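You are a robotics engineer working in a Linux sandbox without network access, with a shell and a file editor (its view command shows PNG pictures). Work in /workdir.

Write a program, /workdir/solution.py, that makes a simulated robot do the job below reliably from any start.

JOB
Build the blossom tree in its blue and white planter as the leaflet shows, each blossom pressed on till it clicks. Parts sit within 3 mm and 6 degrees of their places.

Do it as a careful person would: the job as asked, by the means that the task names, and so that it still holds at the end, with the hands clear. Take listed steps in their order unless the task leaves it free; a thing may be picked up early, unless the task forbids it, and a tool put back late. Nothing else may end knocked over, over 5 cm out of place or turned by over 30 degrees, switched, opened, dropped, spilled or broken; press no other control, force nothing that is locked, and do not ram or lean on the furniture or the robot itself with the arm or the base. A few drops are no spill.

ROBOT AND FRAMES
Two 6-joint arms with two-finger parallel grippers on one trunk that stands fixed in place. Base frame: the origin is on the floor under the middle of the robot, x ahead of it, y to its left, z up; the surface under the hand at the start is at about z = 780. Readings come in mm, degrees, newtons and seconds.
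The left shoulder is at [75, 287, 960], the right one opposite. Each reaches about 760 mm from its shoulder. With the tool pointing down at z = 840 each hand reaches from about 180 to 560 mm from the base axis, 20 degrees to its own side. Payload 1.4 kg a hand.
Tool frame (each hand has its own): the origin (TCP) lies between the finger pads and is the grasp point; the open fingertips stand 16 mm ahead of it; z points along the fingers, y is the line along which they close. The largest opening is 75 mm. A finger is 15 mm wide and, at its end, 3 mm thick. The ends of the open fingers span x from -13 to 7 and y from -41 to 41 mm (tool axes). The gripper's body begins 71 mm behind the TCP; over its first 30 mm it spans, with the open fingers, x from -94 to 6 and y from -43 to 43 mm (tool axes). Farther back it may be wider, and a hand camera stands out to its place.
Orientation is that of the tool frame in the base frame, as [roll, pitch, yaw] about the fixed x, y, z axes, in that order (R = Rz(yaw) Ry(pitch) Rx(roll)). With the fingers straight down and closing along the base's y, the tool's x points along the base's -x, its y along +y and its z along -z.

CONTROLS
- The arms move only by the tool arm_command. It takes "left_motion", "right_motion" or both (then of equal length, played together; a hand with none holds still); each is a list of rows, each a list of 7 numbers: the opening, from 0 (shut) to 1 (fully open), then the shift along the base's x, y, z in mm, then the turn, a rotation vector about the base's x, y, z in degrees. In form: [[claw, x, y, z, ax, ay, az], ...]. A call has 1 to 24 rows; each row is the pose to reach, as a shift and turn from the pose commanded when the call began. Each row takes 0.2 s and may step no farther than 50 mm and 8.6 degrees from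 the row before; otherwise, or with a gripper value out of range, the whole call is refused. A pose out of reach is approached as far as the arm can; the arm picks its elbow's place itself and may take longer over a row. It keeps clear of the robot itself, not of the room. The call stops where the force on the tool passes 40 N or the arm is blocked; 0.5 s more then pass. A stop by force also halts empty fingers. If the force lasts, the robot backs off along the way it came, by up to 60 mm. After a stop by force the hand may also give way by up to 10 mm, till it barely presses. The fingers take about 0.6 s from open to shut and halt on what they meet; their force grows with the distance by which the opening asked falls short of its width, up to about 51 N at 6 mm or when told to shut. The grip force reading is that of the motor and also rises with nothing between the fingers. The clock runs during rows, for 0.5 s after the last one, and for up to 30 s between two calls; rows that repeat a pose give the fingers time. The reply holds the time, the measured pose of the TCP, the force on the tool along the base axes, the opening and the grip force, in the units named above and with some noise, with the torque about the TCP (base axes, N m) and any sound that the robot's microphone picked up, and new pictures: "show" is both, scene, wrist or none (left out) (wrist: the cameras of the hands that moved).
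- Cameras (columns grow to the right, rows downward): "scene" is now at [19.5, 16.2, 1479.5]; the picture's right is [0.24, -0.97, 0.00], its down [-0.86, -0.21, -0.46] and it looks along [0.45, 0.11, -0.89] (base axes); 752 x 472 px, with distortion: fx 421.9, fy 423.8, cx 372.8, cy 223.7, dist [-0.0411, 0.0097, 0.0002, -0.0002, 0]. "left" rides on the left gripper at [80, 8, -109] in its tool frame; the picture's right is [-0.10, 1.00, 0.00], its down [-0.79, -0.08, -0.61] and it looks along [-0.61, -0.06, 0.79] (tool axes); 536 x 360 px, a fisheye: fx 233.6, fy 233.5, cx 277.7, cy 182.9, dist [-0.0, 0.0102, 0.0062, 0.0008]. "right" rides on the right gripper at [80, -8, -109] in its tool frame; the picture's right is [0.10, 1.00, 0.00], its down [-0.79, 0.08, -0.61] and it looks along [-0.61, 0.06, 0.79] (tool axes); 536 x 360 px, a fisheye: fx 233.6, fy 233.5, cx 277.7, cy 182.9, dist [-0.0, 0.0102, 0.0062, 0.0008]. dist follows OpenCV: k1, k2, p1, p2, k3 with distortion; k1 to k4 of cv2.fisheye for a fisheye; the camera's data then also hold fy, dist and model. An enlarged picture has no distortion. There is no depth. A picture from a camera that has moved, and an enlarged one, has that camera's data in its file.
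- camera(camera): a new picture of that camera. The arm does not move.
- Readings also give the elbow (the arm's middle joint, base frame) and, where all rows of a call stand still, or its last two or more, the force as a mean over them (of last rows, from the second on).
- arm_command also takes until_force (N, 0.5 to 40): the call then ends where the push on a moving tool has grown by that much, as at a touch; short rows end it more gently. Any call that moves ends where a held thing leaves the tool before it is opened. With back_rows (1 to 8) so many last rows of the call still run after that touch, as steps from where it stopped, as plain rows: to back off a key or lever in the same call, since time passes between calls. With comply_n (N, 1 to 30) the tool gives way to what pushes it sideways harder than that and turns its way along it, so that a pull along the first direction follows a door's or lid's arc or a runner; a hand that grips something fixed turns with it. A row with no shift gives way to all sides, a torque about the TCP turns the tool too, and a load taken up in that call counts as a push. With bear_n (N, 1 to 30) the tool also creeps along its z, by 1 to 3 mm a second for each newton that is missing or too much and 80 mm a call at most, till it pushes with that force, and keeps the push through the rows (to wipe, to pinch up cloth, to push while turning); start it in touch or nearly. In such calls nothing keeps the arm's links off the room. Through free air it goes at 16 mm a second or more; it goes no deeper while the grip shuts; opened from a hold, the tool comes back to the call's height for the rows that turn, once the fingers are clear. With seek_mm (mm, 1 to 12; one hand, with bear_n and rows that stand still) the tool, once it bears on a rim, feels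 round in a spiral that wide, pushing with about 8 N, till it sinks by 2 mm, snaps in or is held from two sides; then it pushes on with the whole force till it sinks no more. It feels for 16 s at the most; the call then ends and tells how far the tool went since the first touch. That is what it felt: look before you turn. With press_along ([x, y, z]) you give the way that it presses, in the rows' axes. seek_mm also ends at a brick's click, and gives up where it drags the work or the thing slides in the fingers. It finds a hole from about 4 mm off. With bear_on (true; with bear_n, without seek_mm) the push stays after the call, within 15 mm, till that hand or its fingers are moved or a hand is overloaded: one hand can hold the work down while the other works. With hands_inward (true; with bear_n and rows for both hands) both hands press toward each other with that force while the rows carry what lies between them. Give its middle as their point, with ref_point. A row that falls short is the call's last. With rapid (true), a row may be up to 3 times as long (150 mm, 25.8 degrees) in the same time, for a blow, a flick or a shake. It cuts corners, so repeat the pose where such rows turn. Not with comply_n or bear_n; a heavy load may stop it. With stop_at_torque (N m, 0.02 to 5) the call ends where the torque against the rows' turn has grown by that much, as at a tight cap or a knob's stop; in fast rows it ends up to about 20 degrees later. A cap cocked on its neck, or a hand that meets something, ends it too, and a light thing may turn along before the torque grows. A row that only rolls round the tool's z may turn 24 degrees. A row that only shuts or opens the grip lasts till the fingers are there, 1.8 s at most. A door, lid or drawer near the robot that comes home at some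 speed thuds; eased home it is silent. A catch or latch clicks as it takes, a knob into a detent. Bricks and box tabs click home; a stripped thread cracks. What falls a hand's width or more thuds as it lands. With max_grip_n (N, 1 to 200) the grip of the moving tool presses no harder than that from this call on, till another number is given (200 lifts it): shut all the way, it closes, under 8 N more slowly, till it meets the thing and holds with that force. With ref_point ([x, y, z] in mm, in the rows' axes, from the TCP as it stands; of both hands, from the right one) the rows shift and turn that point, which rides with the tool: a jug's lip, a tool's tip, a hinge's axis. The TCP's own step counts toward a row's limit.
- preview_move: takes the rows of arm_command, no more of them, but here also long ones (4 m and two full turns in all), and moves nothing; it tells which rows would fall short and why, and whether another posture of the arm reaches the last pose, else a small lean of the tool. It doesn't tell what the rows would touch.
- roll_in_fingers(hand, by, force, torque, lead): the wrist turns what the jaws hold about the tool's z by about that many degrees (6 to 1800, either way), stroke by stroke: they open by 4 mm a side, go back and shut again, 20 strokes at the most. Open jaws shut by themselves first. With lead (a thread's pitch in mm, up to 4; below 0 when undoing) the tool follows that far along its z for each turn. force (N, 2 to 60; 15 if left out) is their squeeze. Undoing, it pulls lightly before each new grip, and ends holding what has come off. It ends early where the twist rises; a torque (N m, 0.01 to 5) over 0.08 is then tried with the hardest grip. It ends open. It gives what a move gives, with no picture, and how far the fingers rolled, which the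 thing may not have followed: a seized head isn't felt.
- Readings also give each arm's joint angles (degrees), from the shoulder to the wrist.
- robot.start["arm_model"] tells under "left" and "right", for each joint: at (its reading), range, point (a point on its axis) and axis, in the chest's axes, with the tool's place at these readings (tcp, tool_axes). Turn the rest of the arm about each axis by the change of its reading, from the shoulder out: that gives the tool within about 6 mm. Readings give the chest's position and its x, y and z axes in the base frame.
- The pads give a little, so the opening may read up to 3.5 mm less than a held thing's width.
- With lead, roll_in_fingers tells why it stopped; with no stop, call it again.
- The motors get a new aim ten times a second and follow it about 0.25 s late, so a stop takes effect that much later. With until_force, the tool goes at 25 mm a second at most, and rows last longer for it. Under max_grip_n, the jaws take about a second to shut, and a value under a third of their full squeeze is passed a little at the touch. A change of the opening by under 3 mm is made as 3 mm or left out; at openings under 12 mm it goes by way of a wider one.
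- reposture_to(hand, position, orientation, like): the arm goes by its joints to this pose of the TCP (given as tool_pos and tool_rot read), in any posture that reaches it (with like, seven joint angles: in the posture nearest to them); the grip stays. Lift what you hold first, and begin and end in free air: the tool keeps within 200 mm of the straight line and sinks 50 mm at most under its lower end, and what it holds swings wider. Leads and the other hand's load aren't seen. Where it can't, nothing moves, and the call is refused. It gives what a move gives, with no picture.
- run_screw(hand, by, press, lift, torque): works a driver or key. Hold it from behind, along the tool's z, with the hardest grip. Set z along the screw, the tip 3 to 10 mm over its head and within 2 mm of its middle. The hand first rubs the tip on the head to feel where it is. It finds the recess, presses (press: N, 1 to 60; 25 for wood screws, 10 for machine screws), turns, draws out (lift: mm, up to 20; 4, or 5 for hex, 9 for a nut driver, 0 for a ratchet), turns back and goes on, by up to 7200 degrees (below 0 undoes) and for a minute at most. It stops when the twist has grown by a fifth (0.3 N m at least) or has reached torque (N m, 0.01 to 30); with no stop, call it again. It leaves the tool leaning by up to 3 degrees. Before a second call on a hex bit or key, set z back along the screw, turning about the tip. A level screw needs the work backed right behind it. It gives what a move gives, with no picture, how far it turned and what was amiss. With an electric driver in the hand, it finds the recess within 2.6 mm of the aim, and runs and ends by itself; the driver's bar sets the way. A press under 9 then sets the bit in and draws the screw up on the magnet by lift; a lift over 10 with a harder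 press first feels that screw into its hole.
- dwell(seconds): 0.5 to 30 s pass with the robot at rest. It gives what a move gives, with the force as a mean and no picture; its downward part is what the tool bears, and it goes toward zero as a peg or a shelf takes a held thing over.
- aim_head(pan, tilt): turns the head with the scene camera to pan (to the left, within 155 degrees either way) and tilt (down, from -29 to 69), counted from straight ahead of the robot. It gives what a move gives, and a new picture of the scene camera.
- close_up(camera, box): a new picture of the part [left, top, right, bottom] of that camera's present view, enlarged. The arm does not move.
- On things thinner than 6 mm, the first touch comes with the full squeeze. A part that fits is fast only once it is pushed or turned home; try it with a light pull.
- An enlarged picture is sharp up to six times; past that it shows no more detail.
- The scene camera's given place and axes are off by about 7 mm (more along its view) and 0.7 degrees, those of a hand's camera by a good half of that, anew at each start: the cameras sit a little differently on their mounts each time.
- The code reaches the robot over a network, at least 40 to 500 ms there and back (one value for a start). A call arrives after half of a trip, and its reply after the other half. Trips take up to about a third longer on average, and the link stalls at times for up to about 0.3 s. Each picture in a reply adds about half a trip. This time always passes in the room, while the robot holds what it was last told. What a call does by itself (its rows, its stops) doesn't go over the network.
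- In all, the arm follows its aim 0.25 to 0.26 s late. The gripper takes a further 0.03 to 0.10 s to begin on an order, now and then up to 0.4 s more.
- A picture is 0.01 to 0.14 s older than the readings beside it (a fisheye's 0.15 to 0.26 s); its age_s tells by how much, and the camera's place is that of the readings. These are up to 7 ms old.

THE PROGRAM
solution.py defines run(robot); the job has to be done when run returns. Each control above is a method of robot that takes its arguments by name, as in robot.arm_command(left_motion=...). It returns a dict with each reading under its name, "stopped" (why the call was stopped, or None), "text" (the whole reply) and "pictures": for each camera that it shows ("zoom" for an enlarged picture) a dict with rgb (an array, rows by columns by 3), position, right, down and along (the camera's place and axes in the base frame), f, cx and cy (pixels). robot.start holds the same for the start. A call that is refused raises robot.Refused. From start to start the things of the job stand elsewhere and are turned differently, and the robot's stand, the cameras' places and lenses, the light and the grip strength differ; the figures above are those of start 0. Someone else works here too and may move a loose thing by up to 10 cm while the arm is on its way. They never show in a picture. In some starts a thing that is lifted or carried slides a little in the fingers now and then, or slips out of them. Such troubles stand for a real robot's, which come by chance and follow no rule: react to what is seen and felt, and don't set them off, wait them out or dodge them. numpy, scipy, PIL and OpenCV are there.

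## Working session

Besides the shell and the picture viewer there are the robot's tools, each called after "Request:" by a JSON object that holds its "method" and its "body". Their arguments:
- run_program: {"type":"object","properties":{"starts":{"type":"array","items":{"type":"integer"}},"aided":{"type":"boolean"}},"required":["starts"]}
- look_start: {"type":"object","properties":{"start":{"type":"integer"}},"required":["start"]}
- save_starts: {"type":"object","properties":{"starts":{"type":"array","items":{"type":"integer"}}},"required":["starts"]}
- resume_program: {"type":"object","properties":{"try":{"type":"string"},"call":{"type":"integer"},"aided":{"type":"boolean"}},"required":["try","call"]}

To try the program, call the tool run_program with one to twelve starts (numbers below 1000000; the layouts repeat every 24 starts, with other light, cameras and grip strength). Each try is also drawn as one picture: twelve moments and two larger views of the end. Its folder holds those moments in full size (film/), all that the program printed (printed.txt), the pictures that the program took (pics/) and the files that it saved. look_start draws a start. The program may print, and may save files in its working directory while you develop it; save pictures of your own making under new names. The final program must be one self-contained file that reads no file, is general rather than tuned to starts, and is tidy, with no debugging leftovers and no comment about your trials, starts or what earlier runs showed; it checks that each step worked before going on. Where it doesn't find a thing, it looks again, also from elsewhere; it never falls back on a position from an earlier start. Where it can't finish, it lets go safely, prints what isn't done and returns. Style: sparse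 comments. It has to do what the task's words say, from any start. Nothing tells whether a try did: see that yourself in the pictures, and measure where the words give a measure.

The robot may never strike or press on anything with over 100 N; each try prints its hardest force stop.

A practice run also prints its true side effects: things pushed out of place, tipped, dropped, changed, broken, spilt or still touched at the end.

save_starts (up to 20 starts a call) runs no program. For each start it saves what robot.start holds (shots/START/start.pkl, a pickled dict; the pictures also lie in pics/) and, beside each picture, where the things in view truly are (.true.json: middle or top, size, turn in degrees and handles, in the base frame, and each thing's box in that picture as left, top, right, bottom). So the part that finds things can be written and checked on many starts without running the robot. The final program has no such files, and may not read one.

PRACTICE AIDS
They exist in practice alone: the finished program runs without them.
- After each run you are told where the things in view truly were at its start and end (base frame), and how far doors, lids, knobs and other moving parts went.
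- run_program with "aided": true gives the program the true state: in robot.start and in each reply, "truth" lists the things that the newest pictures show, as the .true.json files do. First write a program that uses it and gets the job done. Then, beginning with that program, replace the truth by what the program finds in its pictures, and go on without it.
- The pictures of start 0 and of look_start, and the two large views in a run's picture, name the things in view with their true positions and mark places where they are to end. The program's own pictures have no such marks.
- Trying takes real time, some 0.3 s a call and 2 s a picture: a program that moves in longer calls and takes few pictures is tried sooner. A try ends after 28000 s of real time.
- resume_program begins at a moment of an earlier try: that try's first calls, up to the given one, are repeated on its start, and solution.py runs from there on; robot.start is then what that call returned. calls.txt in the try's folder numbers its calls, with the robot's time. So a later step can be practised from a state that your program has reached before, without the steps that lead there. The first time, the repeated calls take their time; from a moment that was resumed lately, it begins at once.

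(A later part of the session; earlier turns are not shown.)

```bash
cd /workdir/dev; sed -n 1,420p src/i_job.py
```

```text
# ---------------------------------------------------------------- handling parts

SQUEEZE = 30


def centred(part):
    """The part's pose if it stood straight in its seat, in the middle of its play."""
    if part.parent is None:
        return part.pose
    pivot = (part.shape.low[2] + DEPTH[part.shape] / 2) * UP
    return part.parent.pose @ frame(about(UP, yaw_of(part.local)), apply(part.local, pivot) - pivot)


def flat_in_jaws(local):
    """The nearest pose in the tool's frame at which two faces of a block lie flat on the pads."""
    normal = local[:3, np.abs(local[1, :3]).argmax()]
    return frame(turn(np.degrees(np.cross(normal, Y)) * np.sign(normal[1])) @ local[:3, :3], local[:3, 3])


class Worker:
    """Takes parts and puts them into seats, checking each move in the pictures."""

    def __init__(self, robot):
        self.rig = Rig(robot)
        self.belief, self.planner, self.finder = self.rig.belief, Planner(self.rig), Finder(self.rig)
        self.lost, self.fast, self.clearings = [], [], []
        self.spotter = self.aimed = None

    def miss(self, *things):
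        self.lost += [thing for thing in things if thing not in self.lost + self.fast]

    def note_click(self, part):
        """Puts a click that was heard down to this part."""
        if self.rig.snapped and part.shape is BLOSSOM and part.parent:
            self.fast.append(part)
            self.lost = [thing for thing in self.lost if thing is not part]
        self.rig.snapped = False

    def travel(self, hand, q):
        self.rig.swing(hand, *self.planner.route(hand, q))

    def park(self, hand):
        if hand is self.spotter:
            self.spotter = None
        if np.abs(hand.q - PARK).max() > 5:
            self.travel(hand, PARK)

    def jolt(self, thing, spread):
        """Allows for the thing having been moved by about the spread, as far as its seat lets it."""
        swing = min(2.0, 70 / thing.shape.radius)
        if thing.parent is None:
            lean = 0.2 if tilt_of(thing.pose) < 3 else 1
            self.belief.loosen(thing, spread * vec(1, 1, 0.2, lean, lean, swing))
        elif isinstance(thing.parent, Tool):
            self.belief.loosen(thing, spread * vec(0.7, 0.7, 0.7, 2, 2, 2))
            if thing.shape is ENVELOPE:
                self.belief.assume(thing, thing.parent, flat_in_jaws(thing.local), [99, 99, 99, 0.4, 99, 0.4])
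        else:
            self.belief.loosen(thing, min(spread, 2) * vec(0.3, 0.3, 0.5, 1.3 * swing, 1.3 * swing, swing))
            if thing.root.shape is RACK or spread > 2:
                self.jolt(thing.parent, spread)

    def watch(self, hand, point, radius, *needed, guesses=()):
        """Looks at what lies around the point. The guesses are other poses that the first needed thing may have."""
        rig = self.rig
        things = [t for t in rig.things if t.slot and norm(t.middle - point) < 1.5 * radius + t.shape.radius]
        spots = np.vstack([apply(t.pose, t.shape.skin[::8]) for t in needed])
        cameras = [hand.camera] + [self.spotter.camera] if self.spotter else [hand.camera]
        if share_seen(rig.head.pose[:3, 3], spots[norm(spots - point) < 45], hand.bodies) > (0.7 if self.spotter else 0.4):
            cameras.append(rig.head)
        views = [view for view in (rig.zoom(camera, point, radius) for camera in cameras) if view]
        for thing in things:
            self.belief.loosen(thing, [0.1] * 6 if thing.parent else [0.1, 0.1, 0.02, 0.02, 0.02, 0.1])
        first = needed[0]
        if first is hand.held:
            guesses = [frame(about(Y, angle), (0, 0, 6)) @ shift(0, 0, -6) @ first.local for angle in (-12, 12, -25, 25, -40, 40)]
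        elif first.shape is BLOSSOM and first.parent:
            guesses = [*guesses, *cocked(first.local)]
        saved, best = self.belief.save(), (-9, None, None)
        for spread, penalty, local in [(0, 0, first.local), (1.5, 0.05, first.local), (4, 0.1, first.local)] + [(2, 0.15, g) for g in guesses]:
            if best[1] and (min(best[1]) > (0.85 if spread < 2 else 0.75) or (spread == 2 and best[1][0] > 0.75)):
                break
            self.belief.restore(saved)
            first.local = local
            for thing in needed:
                self.jolt(thing, spread)
            support = self.belief.fit(views, things + ([] if hand.held else hand.fingers), rig.scene)
            support = [max((value for other, value in support.items() if other is thing
                            or (thing.shape is PLANTER and other.rides_on(thing))), default=0) for thing in needed]
            if views and (nearest := Edges(views[0], first, rig.scene, 1.5)).count > 30 and nearest.support() < 0.2:
                support[0] = 0
            if sum(support) - penalty > best[0]:
                best = sum(support) - penalty, support, self.belief.save()
        self.belief.restore(best[2])
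        missing = [thing for thing, support in zip(needed, best[1]) if support < GOOD]
        if missing:
            self.miss(*missing)
            raise Trouble(f'the {missing[0].name} is not where it was expected')

    def reach(self, plan, base, *needed):
        """Brings the open jaws to the plan's grip on the base, looking twice on the way."""
        rig, hand, part = self.rig, plan.hand, needed[0]

        def grasp(distance=0):
            return backed((centred(base) if base is part else base.pose) @ plan.grip.pose, distance)

        def come(distance):
            rig.approach(hand, grasp(distance), grasp()[:3, 3], -15 * grasp()[:3, 2])
            return apply(inv(grasp(distance)), hand.pose[:3, 3])

        self.park(rig.other(hand))
        self.aimed, hand.opening = (hand, grasp()), min(plan.grip.opening, OPEN)
        q = hand.posture(grasp(HOVER))
        self.travel(hand, q if hand.arm.room(q) > 2 and self.planner.room_around(hand, q) > 8 else hand.posture(grasp(RETREAT)))
        self.watch(hand, part.middle, part.shape.radius + 50, *needed)
        come(24)
        self.watch(hand, part.middle, part.shape.radius + 30, *needed)
        for attempt in range(8):
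            miss = come(0)
            say('grasp err', miss)
            if norm(miss * (1, 1, 0.6)) < 1.3 + 0.2 * attempt:
                return
            if attempt and norm(miss) > 8:
                break
        raise Trouble(f'the {hand.side} hand does not get to the {part.name}')

    def grip(self, part, plan, force=SQUEEZE):
        rig, hand = self.rig, plan.hand
        self.reach(plan, part, part)
        rig.jaws(hand, 0, max_grip_n=force)
        say('width', hand.width, plan.grip.width)
        if not np.clip(plan.grip.width - 5.5, 1, 10) < hand.width < plan.grip.width + 4.5:
            self.jolt(part, 3)
            self.miss(part)
            raise Trouble(f'the {hand.side} hand missed the {part.name}')
        self.belief.attach(part, hand.tool)
        hand.held, hand.gape = part, plan.grip.opening - hand.width
        self.jolt(part, 1.5)

    def take(self, part, plan):
        """Grips and lifts the part, lightly till its peg is out. Where that binds and the base comes along, it is put back."""
        rig, hand, source = self.rig, plan.hand, Seat(part.parent, part.local)
        self.grip(part, plan, 10 if source.parent else SQUEEZE)
        self.watch(hand, part.middle, part.shape.radius + 25, part)
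        if source.parent is None and part.shape in (PLATE, BLOSSOM) and part.pose[2, 3] < TABLE + 4:
            self.clearings += [apply(part.pose, (x, 0, 0))[:2] for x in ((0, -50, 50) if part.shape is PLATE else (0,))]
        low, clear = hand.pose, DEPTH[part.shape] + LIFT
        for rise, limit in ((11, 1.15), (clear, 2.3)) if source.parent else ((clear, np.inf),):
            high = moved(low, rise * UP)
            rig.slide(hand, high, pace=5)
            say('lifted', rise, round(high[2, 3] - hand.pose[2, 3], 1), hand.width, 'burden %.1f' % hand.burden(hand.posture(high), part.pose[:3, 3]))
            if hand.burden(hand.posture(high), part.pose[:3, 3]) > limit:
                rig.slide(hand, low, pace=4)
                if hand.pose[2, 3] < low[2, 3] + 6:
                    self.jolt(source.parent, 4)
                    self.release(hand, source)
                    raise Trouble(f'the {part.name} binds')
                rig.slide(hand, high, pace=5)
        if source.parent:
            rig.jaws(hand, 0, max_grip_n=SQUEEZE)
        self.jolt(part, 1)
        self.watch(hand, part.middle, part.shape.radius + 25, part)

    def release(self, hand, seat):
        rig, part = self.rig, hand.held
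        self.belief.attach(part, seat.parent)
        hand.held = None
        self.note_click(part)
        rig.jaws(hand, hand.width + min(hand.gape, GAPE - 2))
        rig.slide(hand, backed(hand.pose, RETREAT))
        for thing in filter(None, (part, seat.parent)):
            self.jolt(thing, 1.5)
        self.watch(hand, part.middle, part.shape.radius + 50, part, guesses=[seat.local])
        say('left', gap(part.local, seat.local))

    def lay(self, hand, seat):
        """Puts what the hand holds on the table."""
        part = hand.held
        self.aimed = hand, seat.pose @ inv(part.local)
        self.travel(hand, hand.posture(moved(self.aimed[1], LIFT * UP)))
        self.jolt(part, 0.5)
        self.watch(hand, part.middle, part.shape.radius + 25, part)
        self.rig.slide(hand, seat.pose @ inv(part.local), pace=3)
        self.release(hand, seat)

    def post_spotter(self, hand, seat):
        """Has the other hand look on where the head sees too little."""
        other = self.rig.other(hand)
        insight = self.planner.insight(self.rig.head.pose[:3, 3], hand, seat)
        say('head insight', round(insight, 2))
        if insight < 0.5:
            for q in itertools.islice(self.planner.viewpoints(hand, seat), 3):
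                with contextlib.suppress(Trouble):
                    self.travel(other, q)
                    self.spotter = other
                    say('spotter', q, round(self.planner.insight(other.camera.pose[:3, 3], hand, seat), 2))
                    return

    def insert(self, hand, seat):
        """Lines the held part up over its seat, dips it in with the shoulder alone and slides it home.

        Where it meets the rim, it is tried all around, first along the camera's sight, which is judged worst.
        """
        rig, part, base = self.rig, hand.held, seat.parent
        depth, end = DEPTH[part.shape], part.shape.low * UP
        play, aside = 1.0 if part.shape is BLOSSOM else 0.5, np.zeros(3)

        def above(height):
            return moved(seat.pose, aside + height * seat.pose[:3, 2]) @ inv(part.local)

        def tip():
            return apply(part.pose, end)

        def miss():
            """The tip's place from the middle of the seat's mouth."""
            return apply(inv(seat.pose), tip() - aside) - end - depth * UP

        def arc():
            """The tip's way for a degree of the shoulder."""
            return hand.arm.twists(hand.q, tip())[:3, 1]

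        def landing():
            way = seat.pose[:3, :3].T @ arc()
            return (miss() - way * miss()[2] / way[2])[:2]

        def look(spread=0.0):
            self.jolt(part, spread)
            self.jolt(base, spread)
            self.watch(hand, (part.middle + seat.pose[:3, 3]) / 2, max(part.shape.radius + 25, 60), part, base)

        def hover(height):
            rig.approach(hand, moved(above(depth), arc() * height / arc()[2]), tip(), 15 * UP)

        def dip(by):
            goal = hand.q + SHOULDER * by / -arc()[2]
            rig.follow(hand, np.linspace(hand.q, goal, 6)[1:])

        def line_up():
            for attempt in range(16):
                hover(4.5)
                limit = play + 0.03 * attempt
                a = landing()
                if attempt % 5 == 0 or (norm(landing()) < limit and 1.5 < miss()[2] < 8):
                    look()
                say('hover', a, landing(), miss()[2].round(1))
                if norm(landing()) < 1.25 * limit and 1.5 < miss()[2] < 8:
                    return

        def sink():
            for side in (0, 1, 2, 3):
                if side:
                    rig.push(hand, tip(), about(UP, 120 * side) @ unit(seat.pose[:3, 3] - tip()) * (2, 2, 0) - 2 * UP)
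                rig.slide(hand, above(-1), pace=3)
                rig.relax(hand)
                look(0.5)
                say('sunk', gap(part.pose, seat.pose), hand.force)
                if miss()[2] > -3 or norm(miss()[:2]) > 4.5:
                    break
                if miss()[2] < min(depth / 2, 4.7) - depth:
                    self.belief.assume(part, base, seat.local, [0.8, 0.8, 1, 4, 4, 4])
                    return True
            rig.slide(hand, moved(hand.pose, (8 - miss()[2]) * UP), pace=4)
            return False

        self.aimed = hand, above(0)
        self.travel(hand, hand.posture(above(depth + LIFT)))
        look(0.4)
        self.post_spotter(hand, seat)
        hover(12)
        look()
        for distance, angle in ((0, 0), (0, 0), (1.7, 0), (1.7, 180), (1.7, 90), (1.7, 270), (3.3, 0), (3.3, 180)):
            aside = distance * about(UP, angle) @ unit((tip() - hand.camera.pose[:3, 3]) * (1, 1, 0))
            line_up()
            dip(miss()[2] + 6)
            say('PECK', miss(), hand.force)
            if rig.snapped and part.shape is BLOSSOM:
                return
            look(0.5)
            say('seen', miss(), gap(part.pose, seat.pose)[3:])
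            if miss()[2] > -2.5:
                dip(-10)
            elif part.shape is BLOSSOM or sink():
                return
            look(0.5)
        raise Trouble(f'the {part.name} does not go into its place')

    def press(self, hand, forces, slant=np.zeros(3)):
        """Pushes the held blossom down, harder each time, till it clicks; a push from the side keeps it over its place."""
        rig, start, counter = self.rig, hand.pose, np.zeros(3)
        for force in forces:
            drift = (hand.pose - start)[:3, 3] * (1, 1, 0)
            if not rig.snapped and norm(drift) < 9:
                counter = counter - 1.4 * norm(slant) * drift
                rig.push(hand, hand.held.pose[:3, 3], force * (slant - UP) + counter)
                say('press', force, hand.force, (hand.pose - start)[:3, 3], slant)
        if norm((hand.pose - start)[:3, 3]) > 8:
            rig.slide(hand, moved(start, -3 * UP), pace=3)
        rig.relax(hand)

    def pinch(self, blossom, plan):
        """Squeezes the blossom and its twig together, so that the loose branch bears no load."""
        rig, hand, branch = self.rig, plan.hand, blossom.parent
        say('PINCH', hand.side, round(plan.cost, 1), plan.grip.width, plan.grip.pose[:3, 2], plan.grip.pose[:3, 0])
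        self.reach(plan, branch, blossom, branch)
        for force in (12, 20, 32):
            if not rig.snapped:
                rig.jaws(hand, 0, max_grip_n=force)
                say('squeezed', force, hand.width, hand.force)
        self.note_click(blossom)
        rig.jaws(hand, plan.grip.opening)
        rig.slide(hand, backed(hand.pose, RETREAT))
        self.jolt(blossom, 1)
        self.jolt(branch, 1)
        self.watch(hand, blossom.middle, 70, blossom, branch)
        say('left', blossom.local[:3, 3], tilt_of(blossom.local))

    def let_go(self, hand):
        """Opens the hand; its part is taken to be lost somewhere below."""
        part, hand.held = hand.held, None
        self.belief.attach(part, None)
        part.local = moved(part.local, (TABLE - part.middle[2]) * UP)
        self.miss(*(thing for thing in self.rig.things if thing.rides_on(part)))
        self.rig.jaws(hand, hand.width + GAPE)

    def withdraw(self, hand):
        """Gets the hand clear after a trouble, and notes if it has lost what it held."""
        rig, part = self.rig, hand.held
        if np.abs(hand.q - PARK).max() < 5 and not part:
            return
        rig.relax(hand)
        if part:
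            rig.jaws(hand, 0)
        if part and hand.width < 1:
            self.let_go(hand)
        elif not part and hand.opening == 0:
            rig.jaws(hand, hand.width + GAPE)
        if self.aimed and self.aimed[0] is hand:
            off = (hand.pose - self.aimed[1])[:3, 3]
            way, length = (UP, DEPTH[part.shape] + LIFT) if hand.held else (-hand.pose[:3, 2], RETREAT)
            if norm(np.cross(off, way)) < 25 and off @ way < length - 5:
                rig.slide(hand, moved(hand.pose, way * (length - max(off @ way, 0))), pace=5)
        rig.anchor(hand)


# ---------------------------------------------------------------- the job

class Step:
    """One part to be fitted: the parts that would do, their right seats, and seats that allow a new grip."""

    def __init__(self, name, parts, base, at, yaws=(0,), spare=()):
        self.name, self.parts, self.base = name, parts, base
        self.goals = [Seat(base, frame(about(UP, yaw), at)) for yaw in yaws]
        self.stops = [Seat(base, frame(about(UP, yaw), place), STOP_COST) for place in spare for yaw in (0, 90, 180, 270)]
        self.tries, self.part = 0, None

    def holds(self, part, slack=1.0):
        """Whether the part sits in one of the right seats."""
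        if part.parent is not self.base:
            return False
        off = np.array([gap(part.local, goal.local) for goal in self.goals])
        turned = tilt_of(part.local) if part.shape is BLOSSOM else norm(off[:, 3:]).min()
        return norm(off[0, :3] * (1, 1, 0.8)) < 2.8 * slack and turned < 7 * slack

    def close(self, part):
        """Notes that the part now rests in the nearest of the right seats."""
        goal = min(self.goals, key=lambda goal: norm(gap(part.local, goal.local)))
        self.part, part.rest = part, goal.local
        if part.shape is BLOSSOM:
            part.rest = frame(about(UP, yaw_of(part.local)), goal.local[:3, 3])


STOP_COST = 2.0
TRIES = 16


class Job(Worker):
    def __init__(self, robot):
        super().__init__(robot)
        self.planter, self.rack = Body(shape=PLANTER, name='planter'), Body(shape=RACK, name='rack')
        plate, trunk, envelope, long, short = (Body(shape=shape, name=name) for shape, name in (
            (PLATE, 'moss plate'), (TRUNK, 'trunk'), (ENVELOPE, 'envelope'), (LONG, 'long branch'), (SHORT, 'short branch')))
        self.racked = [trunk, envelope, long, short]
        self.blossoms = [Body(shape=BLOSSOM, name='blossom') for _ in range(6)]
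        foot, sockets = HOLE + (SOIL + MOSS + 1.3) * UP, [at + UP for at in SOCKETS]
        self.steps = [
            Step(plate.name, [plate], self.planter, (SOIL + 0.4) * UP),
            Step(trunk.name, [trunk], self.planter, foot, spare=[foot]),
            Step(envelope.name, [envelope], self.planter, SLOT + (SOIL + MOSS - DEPTH[ENVELOPE]) * UP, (0, 180)),
            Step(long.name, [long], trunk, sockets[0], spare=sockets),
            Step(short.name, [short], trunk, sockets[1], spare=sockets[1:])]
        pins = [(long, LONG_PINS[1]), (short, SHORT_PINS[1]), (long, LONG_PINS[0]), (short, SHORT_PINS[0]),
                (trunk, TRUNK_PINS[0]), (trunk, TRUNK_PINS[1])]
        self.steps += [Step(f'blossom on the {base.name}', self.blossoms, base, at + 0.3 * UP, range(0, 360, 72))
                       for base, at in pins]
        self.stand = Body(shape=STAND, name='leaflet')
        self.miss(self.stand, self.planter, plate, *self.racked, *self.blossoms)

    def wake(self):
        """Parks the hands and checks their cameras against their fingers."""
        for hand in self.rig.hands:
            self.rig.swing(hand, hand.q - (0, 14, 0, 0, 0, 0), PARK)
            self.rig.anchor(hand)
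            self.rig.calibrate(hand)

    def rack_seat(self, part):
        return Seat(self.rack, shift(*ON_RACK[part.shape], RACK_TOP))

    def place_rack(self, trunk, camera):
        """The rack, and what else should stand in it, from the trunk that does."""
        pose = frame(about(UP, yaw_of(trunk.pose)), (*trunk.pose[:2, 3], TABLE + RACK_TOP))
        self.finder.settle(self.rack, pose @ inv(self.rack_seat(trunk).local))
        for part in self.racked:
            self.finder.seat(part, self.rack_seat(part))
        self.rig.things += [thing for thing in [self.rack] + self.racked if thing not in self.rig.things]
        self.found(self.rig.look([camera], apply(self.rack.pose, (10, 0, 60)), 140, self.racked))

    def found(self, support):
        self.lost = [thing for thing in self.lost if support.get(thing, 0) < GOOD]
```

```bash
cd /workdir/dev; sed -n 420,724p src/i_job.py
```

```text
        self.lost = [thing for thing in self.lost if support.get(thing, 0) < GOOD]

    def seats_near(self, thing):
        """The seats in which a lost thing may well be."""
        things = self.rig.things
        seats = [seat for step in self.steps if thing in step.parts and not self.occupant(step, thing)
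                 for seat in step.goals[:1] + step.stops]
        if thing.shape is BLOSSOM:
            seats += [Seat(seat.parent, local) for seat in seats for local in cocked(seat.local)]
        seats += [self.rack_seat(thing)] if thing in self.racked else []
        return [seat for seat in seats if thing in things and seat.parent in things and norm((seat.pose - thing.pose)[:2, 3]) < 50]

    def sight(self, camera, whole, things):
        """Looks for lost things in a camera's view: in the seats near them, then lying anywhere."""
        finder = self.finder
        for thing in list(things):
            if thing in self.lost and (finder.recognise(thing, self.seats_near(thing), camera) or finder.locate(thing, camera, whole)):
                self.lost.remove(thing)
                if thing.shape in (PLANTER, PLATE, BLOSSOM):
                    self.planner.note_table(thing)
                say('FOUND', thing.name, compare(self.rig, [thing]))
                if thing.shape is TRUNK and self.rack not in self.rig.things and not thing.parent and tilt_of(thing.pose) < 15:
                    self.place_rack(thing, camera)

    def review(self, root):
        """With the hands clear, looks where the planter or the rack is and what is still on it."""
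        for hand in self.rig.hands:
            self.park(hand)
        support = self.finder.track(root, self.rig.head)
        self.found(support)
        self.miss(*(thing for thing in support if support[thing] < POOR))
        say('REVIEW', root.name, [t.name for t in self.lost], *[f'\n   {s.part.name} {gap(s.part.local, s.goals[0].local)}' for s in self.steps if s.part])

    def search(self):
        """Finds lost things again: in a hand, moved with their base, or wherever the head can see."""
        rig = self.rig
        for hand in rig.hands:
            near = [thing for thing in self.lost if thing in self.blossoms and thing.parent is None
                    and norm(thing.middle - hand.pose[:3, 3]) < 130]
            if near and not hand.held:
                self.sight(hand.camera, rig.glance(hand.camera), near)
            self.park(hand)
        for hand in rig.hands:
            if (part := hand.held) in self.lost:
                try:
                    self.watch(hand, hand.pose[:3, 3], 1.5 * part.shape.radius + 30, part)
                    self.lost.remove(part)
                except Trouble:
                    self.set_down(hand)
                    self.park(hand)
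        for root in (self.planter, self.rack):
            if root in rig.things and any(thing.rides_on(root) for thing in self.lost):
                self.review(root)
        for lookout in LOOKOUTS:
            if self.lost:
                self.sight(rig.head, rig.aim_head(*lookout), self.lost)
        if rig.gaze != LOOKOUTS[0]:
            rig.aim_head(*LOOKOUTS[0])

    def scout(self, thing):
        """Looks with the hands' cameras for what the head does not find."""
        places = [t.middle[:2] for t in (thing, self.planter, self.rack) if t in self.rig.things] + [(420, -200), (420, 200)]
        for place in places:
            for hand, q in itertools.islice(self.planner.vantages(place), 2):
                with contextlib.suppress(Trouble):
                    self.park(self.rig.other(hand))
                    self.travel(hand, q)
                    self.sight(hand.camera, self.rig.glance(hand.camera), self.lost)
                if thing not in self.lost:
                    return
        raise Trouble(f'the {thing.name} is nowhere to be seen')

    def occupant(self, step, but=None):
        return next((part for part in step.parts if part not in (but, *self.lost) and step.holds(part, 2.5)), None)

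    def done(self, step):
        return step.part in self.fast or step.part not in (None, *self.lost) and step.holds(step.part, 1.7)

    def available(self, step):
        return [part for part in step.parts if part not in self.lost + self.fast]

    def free_places(self):
        """Where things have been taken from the table, and the bare strip from there to the rack."""
        if not self.clearings or self.rack not in self.rig.things:
            return self.clearings
        first, last = self.clearings[0], apply(self.rack.pose, (0, -90, 0))[:2]
        return self.clearings[:5] + [(x, y) for x in np.arange(self.planner.edge + 45, self.planter.middle[0] + 30, 55)
                                     for y in np.arange(max(first[1], self.planter.middle[1] - 30), last[1], 55)]

    def table_stops(self, part, places):
        rests = [(rest, 0.5) for rest in ways_to_lie(part.shape)[:1 if part.shape is BLOSSOM else 2] if part.shape is not PLATE]
        if part.shape in (PLATE, BLOSSOM):
            rests.append((np.eye(4), 0))
        if part.parent is None and tilt_of(part.pose) > 20:
            rests.append((frame(part.pose[:3, :3], -bottom(part.shape, frame(part.pose[:3, :3])) * UP), 0.5))
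        if part.shape is BLOSSOM and tilt_of(part.pose) > 120:
            rests += [(frame(about(Y, -tilt), (0, 0, 17 + fall)), tilt / 30 + fall / 4) for tilt in (80, 95) for fall in (0, 10, 25)]
        return [Seat(None, frame(about(UP, yaw), (*place, TABLE)) @ moved(rest, -apply(rest, part.shape.middle) * (1, 1, 0)), STOP_COST + cost)
                for place in places for rest, cost in rests for yaw in range(0, 360, 30)]

    def candidates(self, step):
        """The parts to go on with: one that is in a hand or on the step's base, else all that are at hand."""
        loose = self.available(step)
        return [part for part in loose if isinstance(part.parent, Tool) or part.parent is step.base] or loose

    def choose(self, step):
        """The part to take for the step and the plan for it, or None."""
        best, slant = None, self.slant(step)
        for by_stops in (False, True):
            for part in self.candidates(step) if best is None or best[1].cost > 4.5 else ():
                places = self.free_places() + [part.middle[:2]] * (part.parent is None)
                stops = step.stops + self.table_stops(part, places) if by_stops else ()
                plan = self.planner.choose(part, step.goals, stops, slant)
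                if plan and (best is None or plan.cost < best[1].cost):
                    best = part, plan
        return best

    def dislodge(self, part):
        """Gets a part that no plan suits to a free place, in any grip. Tells whether there was one."""
        hand = next((hand for hand in self.rig.hands if hand.held is part), None)
        if not hand and part.parent is None and (plan := self.planner.pick(part, grips_of(part.shape) + rough_grips(part), 0)):
            hand = plan.hand
            say('DISLODGE', part.name, part.middle, hand.side, round(plan.cost, 1), plan.grip.width, (part.pose @ plan.grip.pose)[:3, 2])
            self.grip(part, plan)
            self.rig.slide(hand, backed(hand.pose, RETREAT), pace=5)
        if hand:
            self.set_down(hand)
        return bool(hand)

    def hemmed_in(self):
        """The loose blossoms that will be hard to take once the tree stands."""
        things, ghosts = self.rig.things, {self.planter: self.planter}
        loose = [blossom for blossom in self.blossoms if blossom in things and blossom.parent is None]
        for step in self.steps:
            ghosts[step if len(step.parts) > 1 else step.parts[0]] = Body(step.goals[0].local, ghosts[step.base], step.parts[0].shape)
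        self.rig.things = things + list(ghosts.values())
        ease = [self.planner.ease(blossom) for blossom in loose]
        self.rig.things = things
        return [blossom for blossom, cost in zip(loose, ease) if cost > 0.9 and self.planner.ease(blossom) < cost - 0.4]

    def set_down(self, hand):
        """Lets go of what the hand holds, however it lies in the fingers, low over a free place or else where it is."""
        rig, part = self.rig, hand.held
        others = self.planner.obstacles(part)
        hanging = max(16, apply(part.local, part.shape.points)[:, 2].max())
        for place, yaw in itertools.product(self.free_places(), (0, 45, -45, 90, -90)):
            pose = frame(about(UP, yaw) @ about(Y, 180), (*place, TABLE + hanging + 4))
            if (np.isfinite(strain(hand, pose) + self.planner.crowding(hand, pose, LIFT, hand.width + GAPE, others))
                    and self.planner.has_room(part, Seat(None, pose @ part.local), others)):
                with contextlib.suppress(Trouble):
                    self.park(rig.other(hand))
                    self.travel(hand, hand.posture(moved(pose, LIFT * UP)))
                    break
        for _ in range(8):
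            if (room := self.planner.room_around(hand, hand.q)) > 7:
                rig.slide(hand, moved(hand.pose, (4 - room) * UP), pace=4)
        self.let_go(hand)
        rig.slide(hand, backed(hand.pose, RETREAT))

    def put_aside(self, part):
        others = self.planner.obstacles(part)
        places = [seat for seat in self.table_stops(part, self.free_places()) if self.planner.has_room(part, seat, others)]
        plan = places and self.planner.choose(part, places)
        say('ASIDE', part.middle, plan and (plan.hand.side, round(plan.cost, 1)))
        if not plan:
            self.dislodge(part)
            return
        if plan.hand.held is not part:
            self.take(part, plan)
        self.lay(plan.hand, plan.seat)

    def pinch_plan(self, step):
        if step.base.shape in (LONG, SHORT) and step.tries % 8 < 6:
            return self.planner.pinch(step.base, step.goals[0].local[:3, 3])
        return None

    def slant(self, step):
        """The sideways share of a push on a branch's pin, toward the trunk, so that the tree does not lean away."""
        if step.base.shape not in (LONG, SHORT) or self.pinch_plan(step):
            return np.zeros(3)
        return 0.35 * unit((step.base.parent.pose - step.goals[0].pose)[:3, 3] * (1, 1, 0))

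    def press_home(self, hand, step):
        self.press(hand, (6, 10, 15, 21, 28) if step.base.shape is TRUNK else (3, 5, 7, 9, 12, 15, 19), self.slant(step))

    def carry(self, step, part, plan):
        """Takes the part to the step's seat, or to a stop on the way where it can be gripped anew."""
        rig, hand, seat = self.rig, plan.hand, plan.seat
        say('PLAN', part.name, hand.side, round(plan.cost, 1), round(plan.grip.width, 1), plan.grip.pose[:3, 3], plan.grip.pose[:3, 2], 'goal' if seat in step.goals else 'STOP')
        if hand.held is not part:
            self.take(part, plan)
        if seat.parent is None:
            self.lay(hand, seat)
            return
        rig.snapped = False
        try:
            self.insert(hand, seat)
            if self.pinch_plan(step):
                self.press(hand, [2.5])
            elif part.shape is BLOSSOM:
                self.press_home(hand, step)
        except Trouble:
            if not (rig.snapped and part.shape is BLOSSOM):
                raise
        self.release(hand, seat)

    def bring(self, step):
        """Moves a part for the step, if need be through the space behind the work where other things may stand."""
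        for self.planner.leeway in (0, 60):
            if best := self.choose(step):
                self.carry(step, *best)
                return
            if any(map(self.dislodge, self.candidates(step))):
                return
        self.miss(*self.candidates(step))
        raise Trouble(f'there is no way to grip the {step.parts[0].name}')

    def click(self, step, blossom):
        """Presses home a blossom that sits loose on its pin."""
        seat = Seat(step.base, blossom.local)
        if plan := self.pinch_plan(step):
            self.pinch(blossom, plan)
        elif plan := self.planner.choose(blossom, [seat], slant=self.slant(step)):
            self.grip(blossom, plan)
            with contextlib.suppress(Trouble):
                self.press_home(plan.hand, step)
            self.release(plan.hand, seat)
        if blossom not in self.fast:
            raise Trouble(f'the {step.name} does not click')

    def advance(self, step):
        """Brings the step one move nearer to its end."""
        step.part, self.planner.leeway = None, 0
        begun = any(part.parent is step.base for part in self.available(step))
        held = [hand.held for hand in self.rig.hands if hand.held and (begun or hand.held not in step.parts)]
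        part = self.occupant(step)
        if part and part.shape is not BLOSSOM and not step.holds(part):
            self.jolt(part, 2)
            self.review(self.planter)
        if part and part.shape is not BLOSSOM and part not in self.lost and step.holds(part):
            step.close(part)
            if part.shape is TRUNK:
                self.fast.append(self.steps[0].part)
        elif held:
            self.put_aside(held[0])
        elif step.base in self.lost or not (part or self.available(step)):
            self.scout(next((thing for thing in self.lost if thing in (step.base, *step.parts)), step.parts[0]))
        elif part and part.shape is BLOSSOM:
            self.note_click(part)
            if part not in self.fast:
                self.click(step, part)
            step.close(part)
            self.belief.assume(part, step.base, part.rest, [0.3, 0.3, 0.3, 1, 1, 5])
        else:
            self.bring(step)

    def attempt(self, action, *arguments):
        """Finds what was lost, then acts; after a trouble the hands get clear and will shun that pose."""
        mark(self)
        self.aimed = None
        try:
            if self.lost:
                self.search()
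            action(*arguments)
        except Trouble as trouble:
            say('TROUBLE', trouble)
            self.planner.failures += [self.aimed] if self.aimed else []
            for hand in self.rig.hands:
                with contextlib.suppress(Trouble):
                    self.withdraw(hand)

    def undone(self):
        return [step for step in self.steps if not self.done(step)]

    def build(self):
        """Does the first undone step over and over, and reviews the tree whenever it seems complete."""
        while self.undone():
            step = self.undone()[0]
            if step.tries == TRIES:
                return
            if step is self.steps[1] and not step.tries:
                for blossom in self.hemmed_in():
                    self.attempt(self.put_aside, blossom)
            step.tries += 1
            self.attempt(self.advance, step)
            if not self.undone():
                self.attempt(self.review, self.planter)

    def finish(self):
        """Puts down whatever is still held and parks the hands."""
        for hand in self.rig.hands:
            with contextlib.suppress(Trouble):
                if hand.held:
                    self.set_down(hand)
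                self.park(hand)


def run(robot):
    job = Job(robot)
    with contextlib.suppress(Trouble):
        job.wake()
    job.build()
    job.finish()
    undone = [step.name for step in job.undone()]
    print('Not done: ' + ', '.join(undone) if undone else 'The blossom tree is built.')
```

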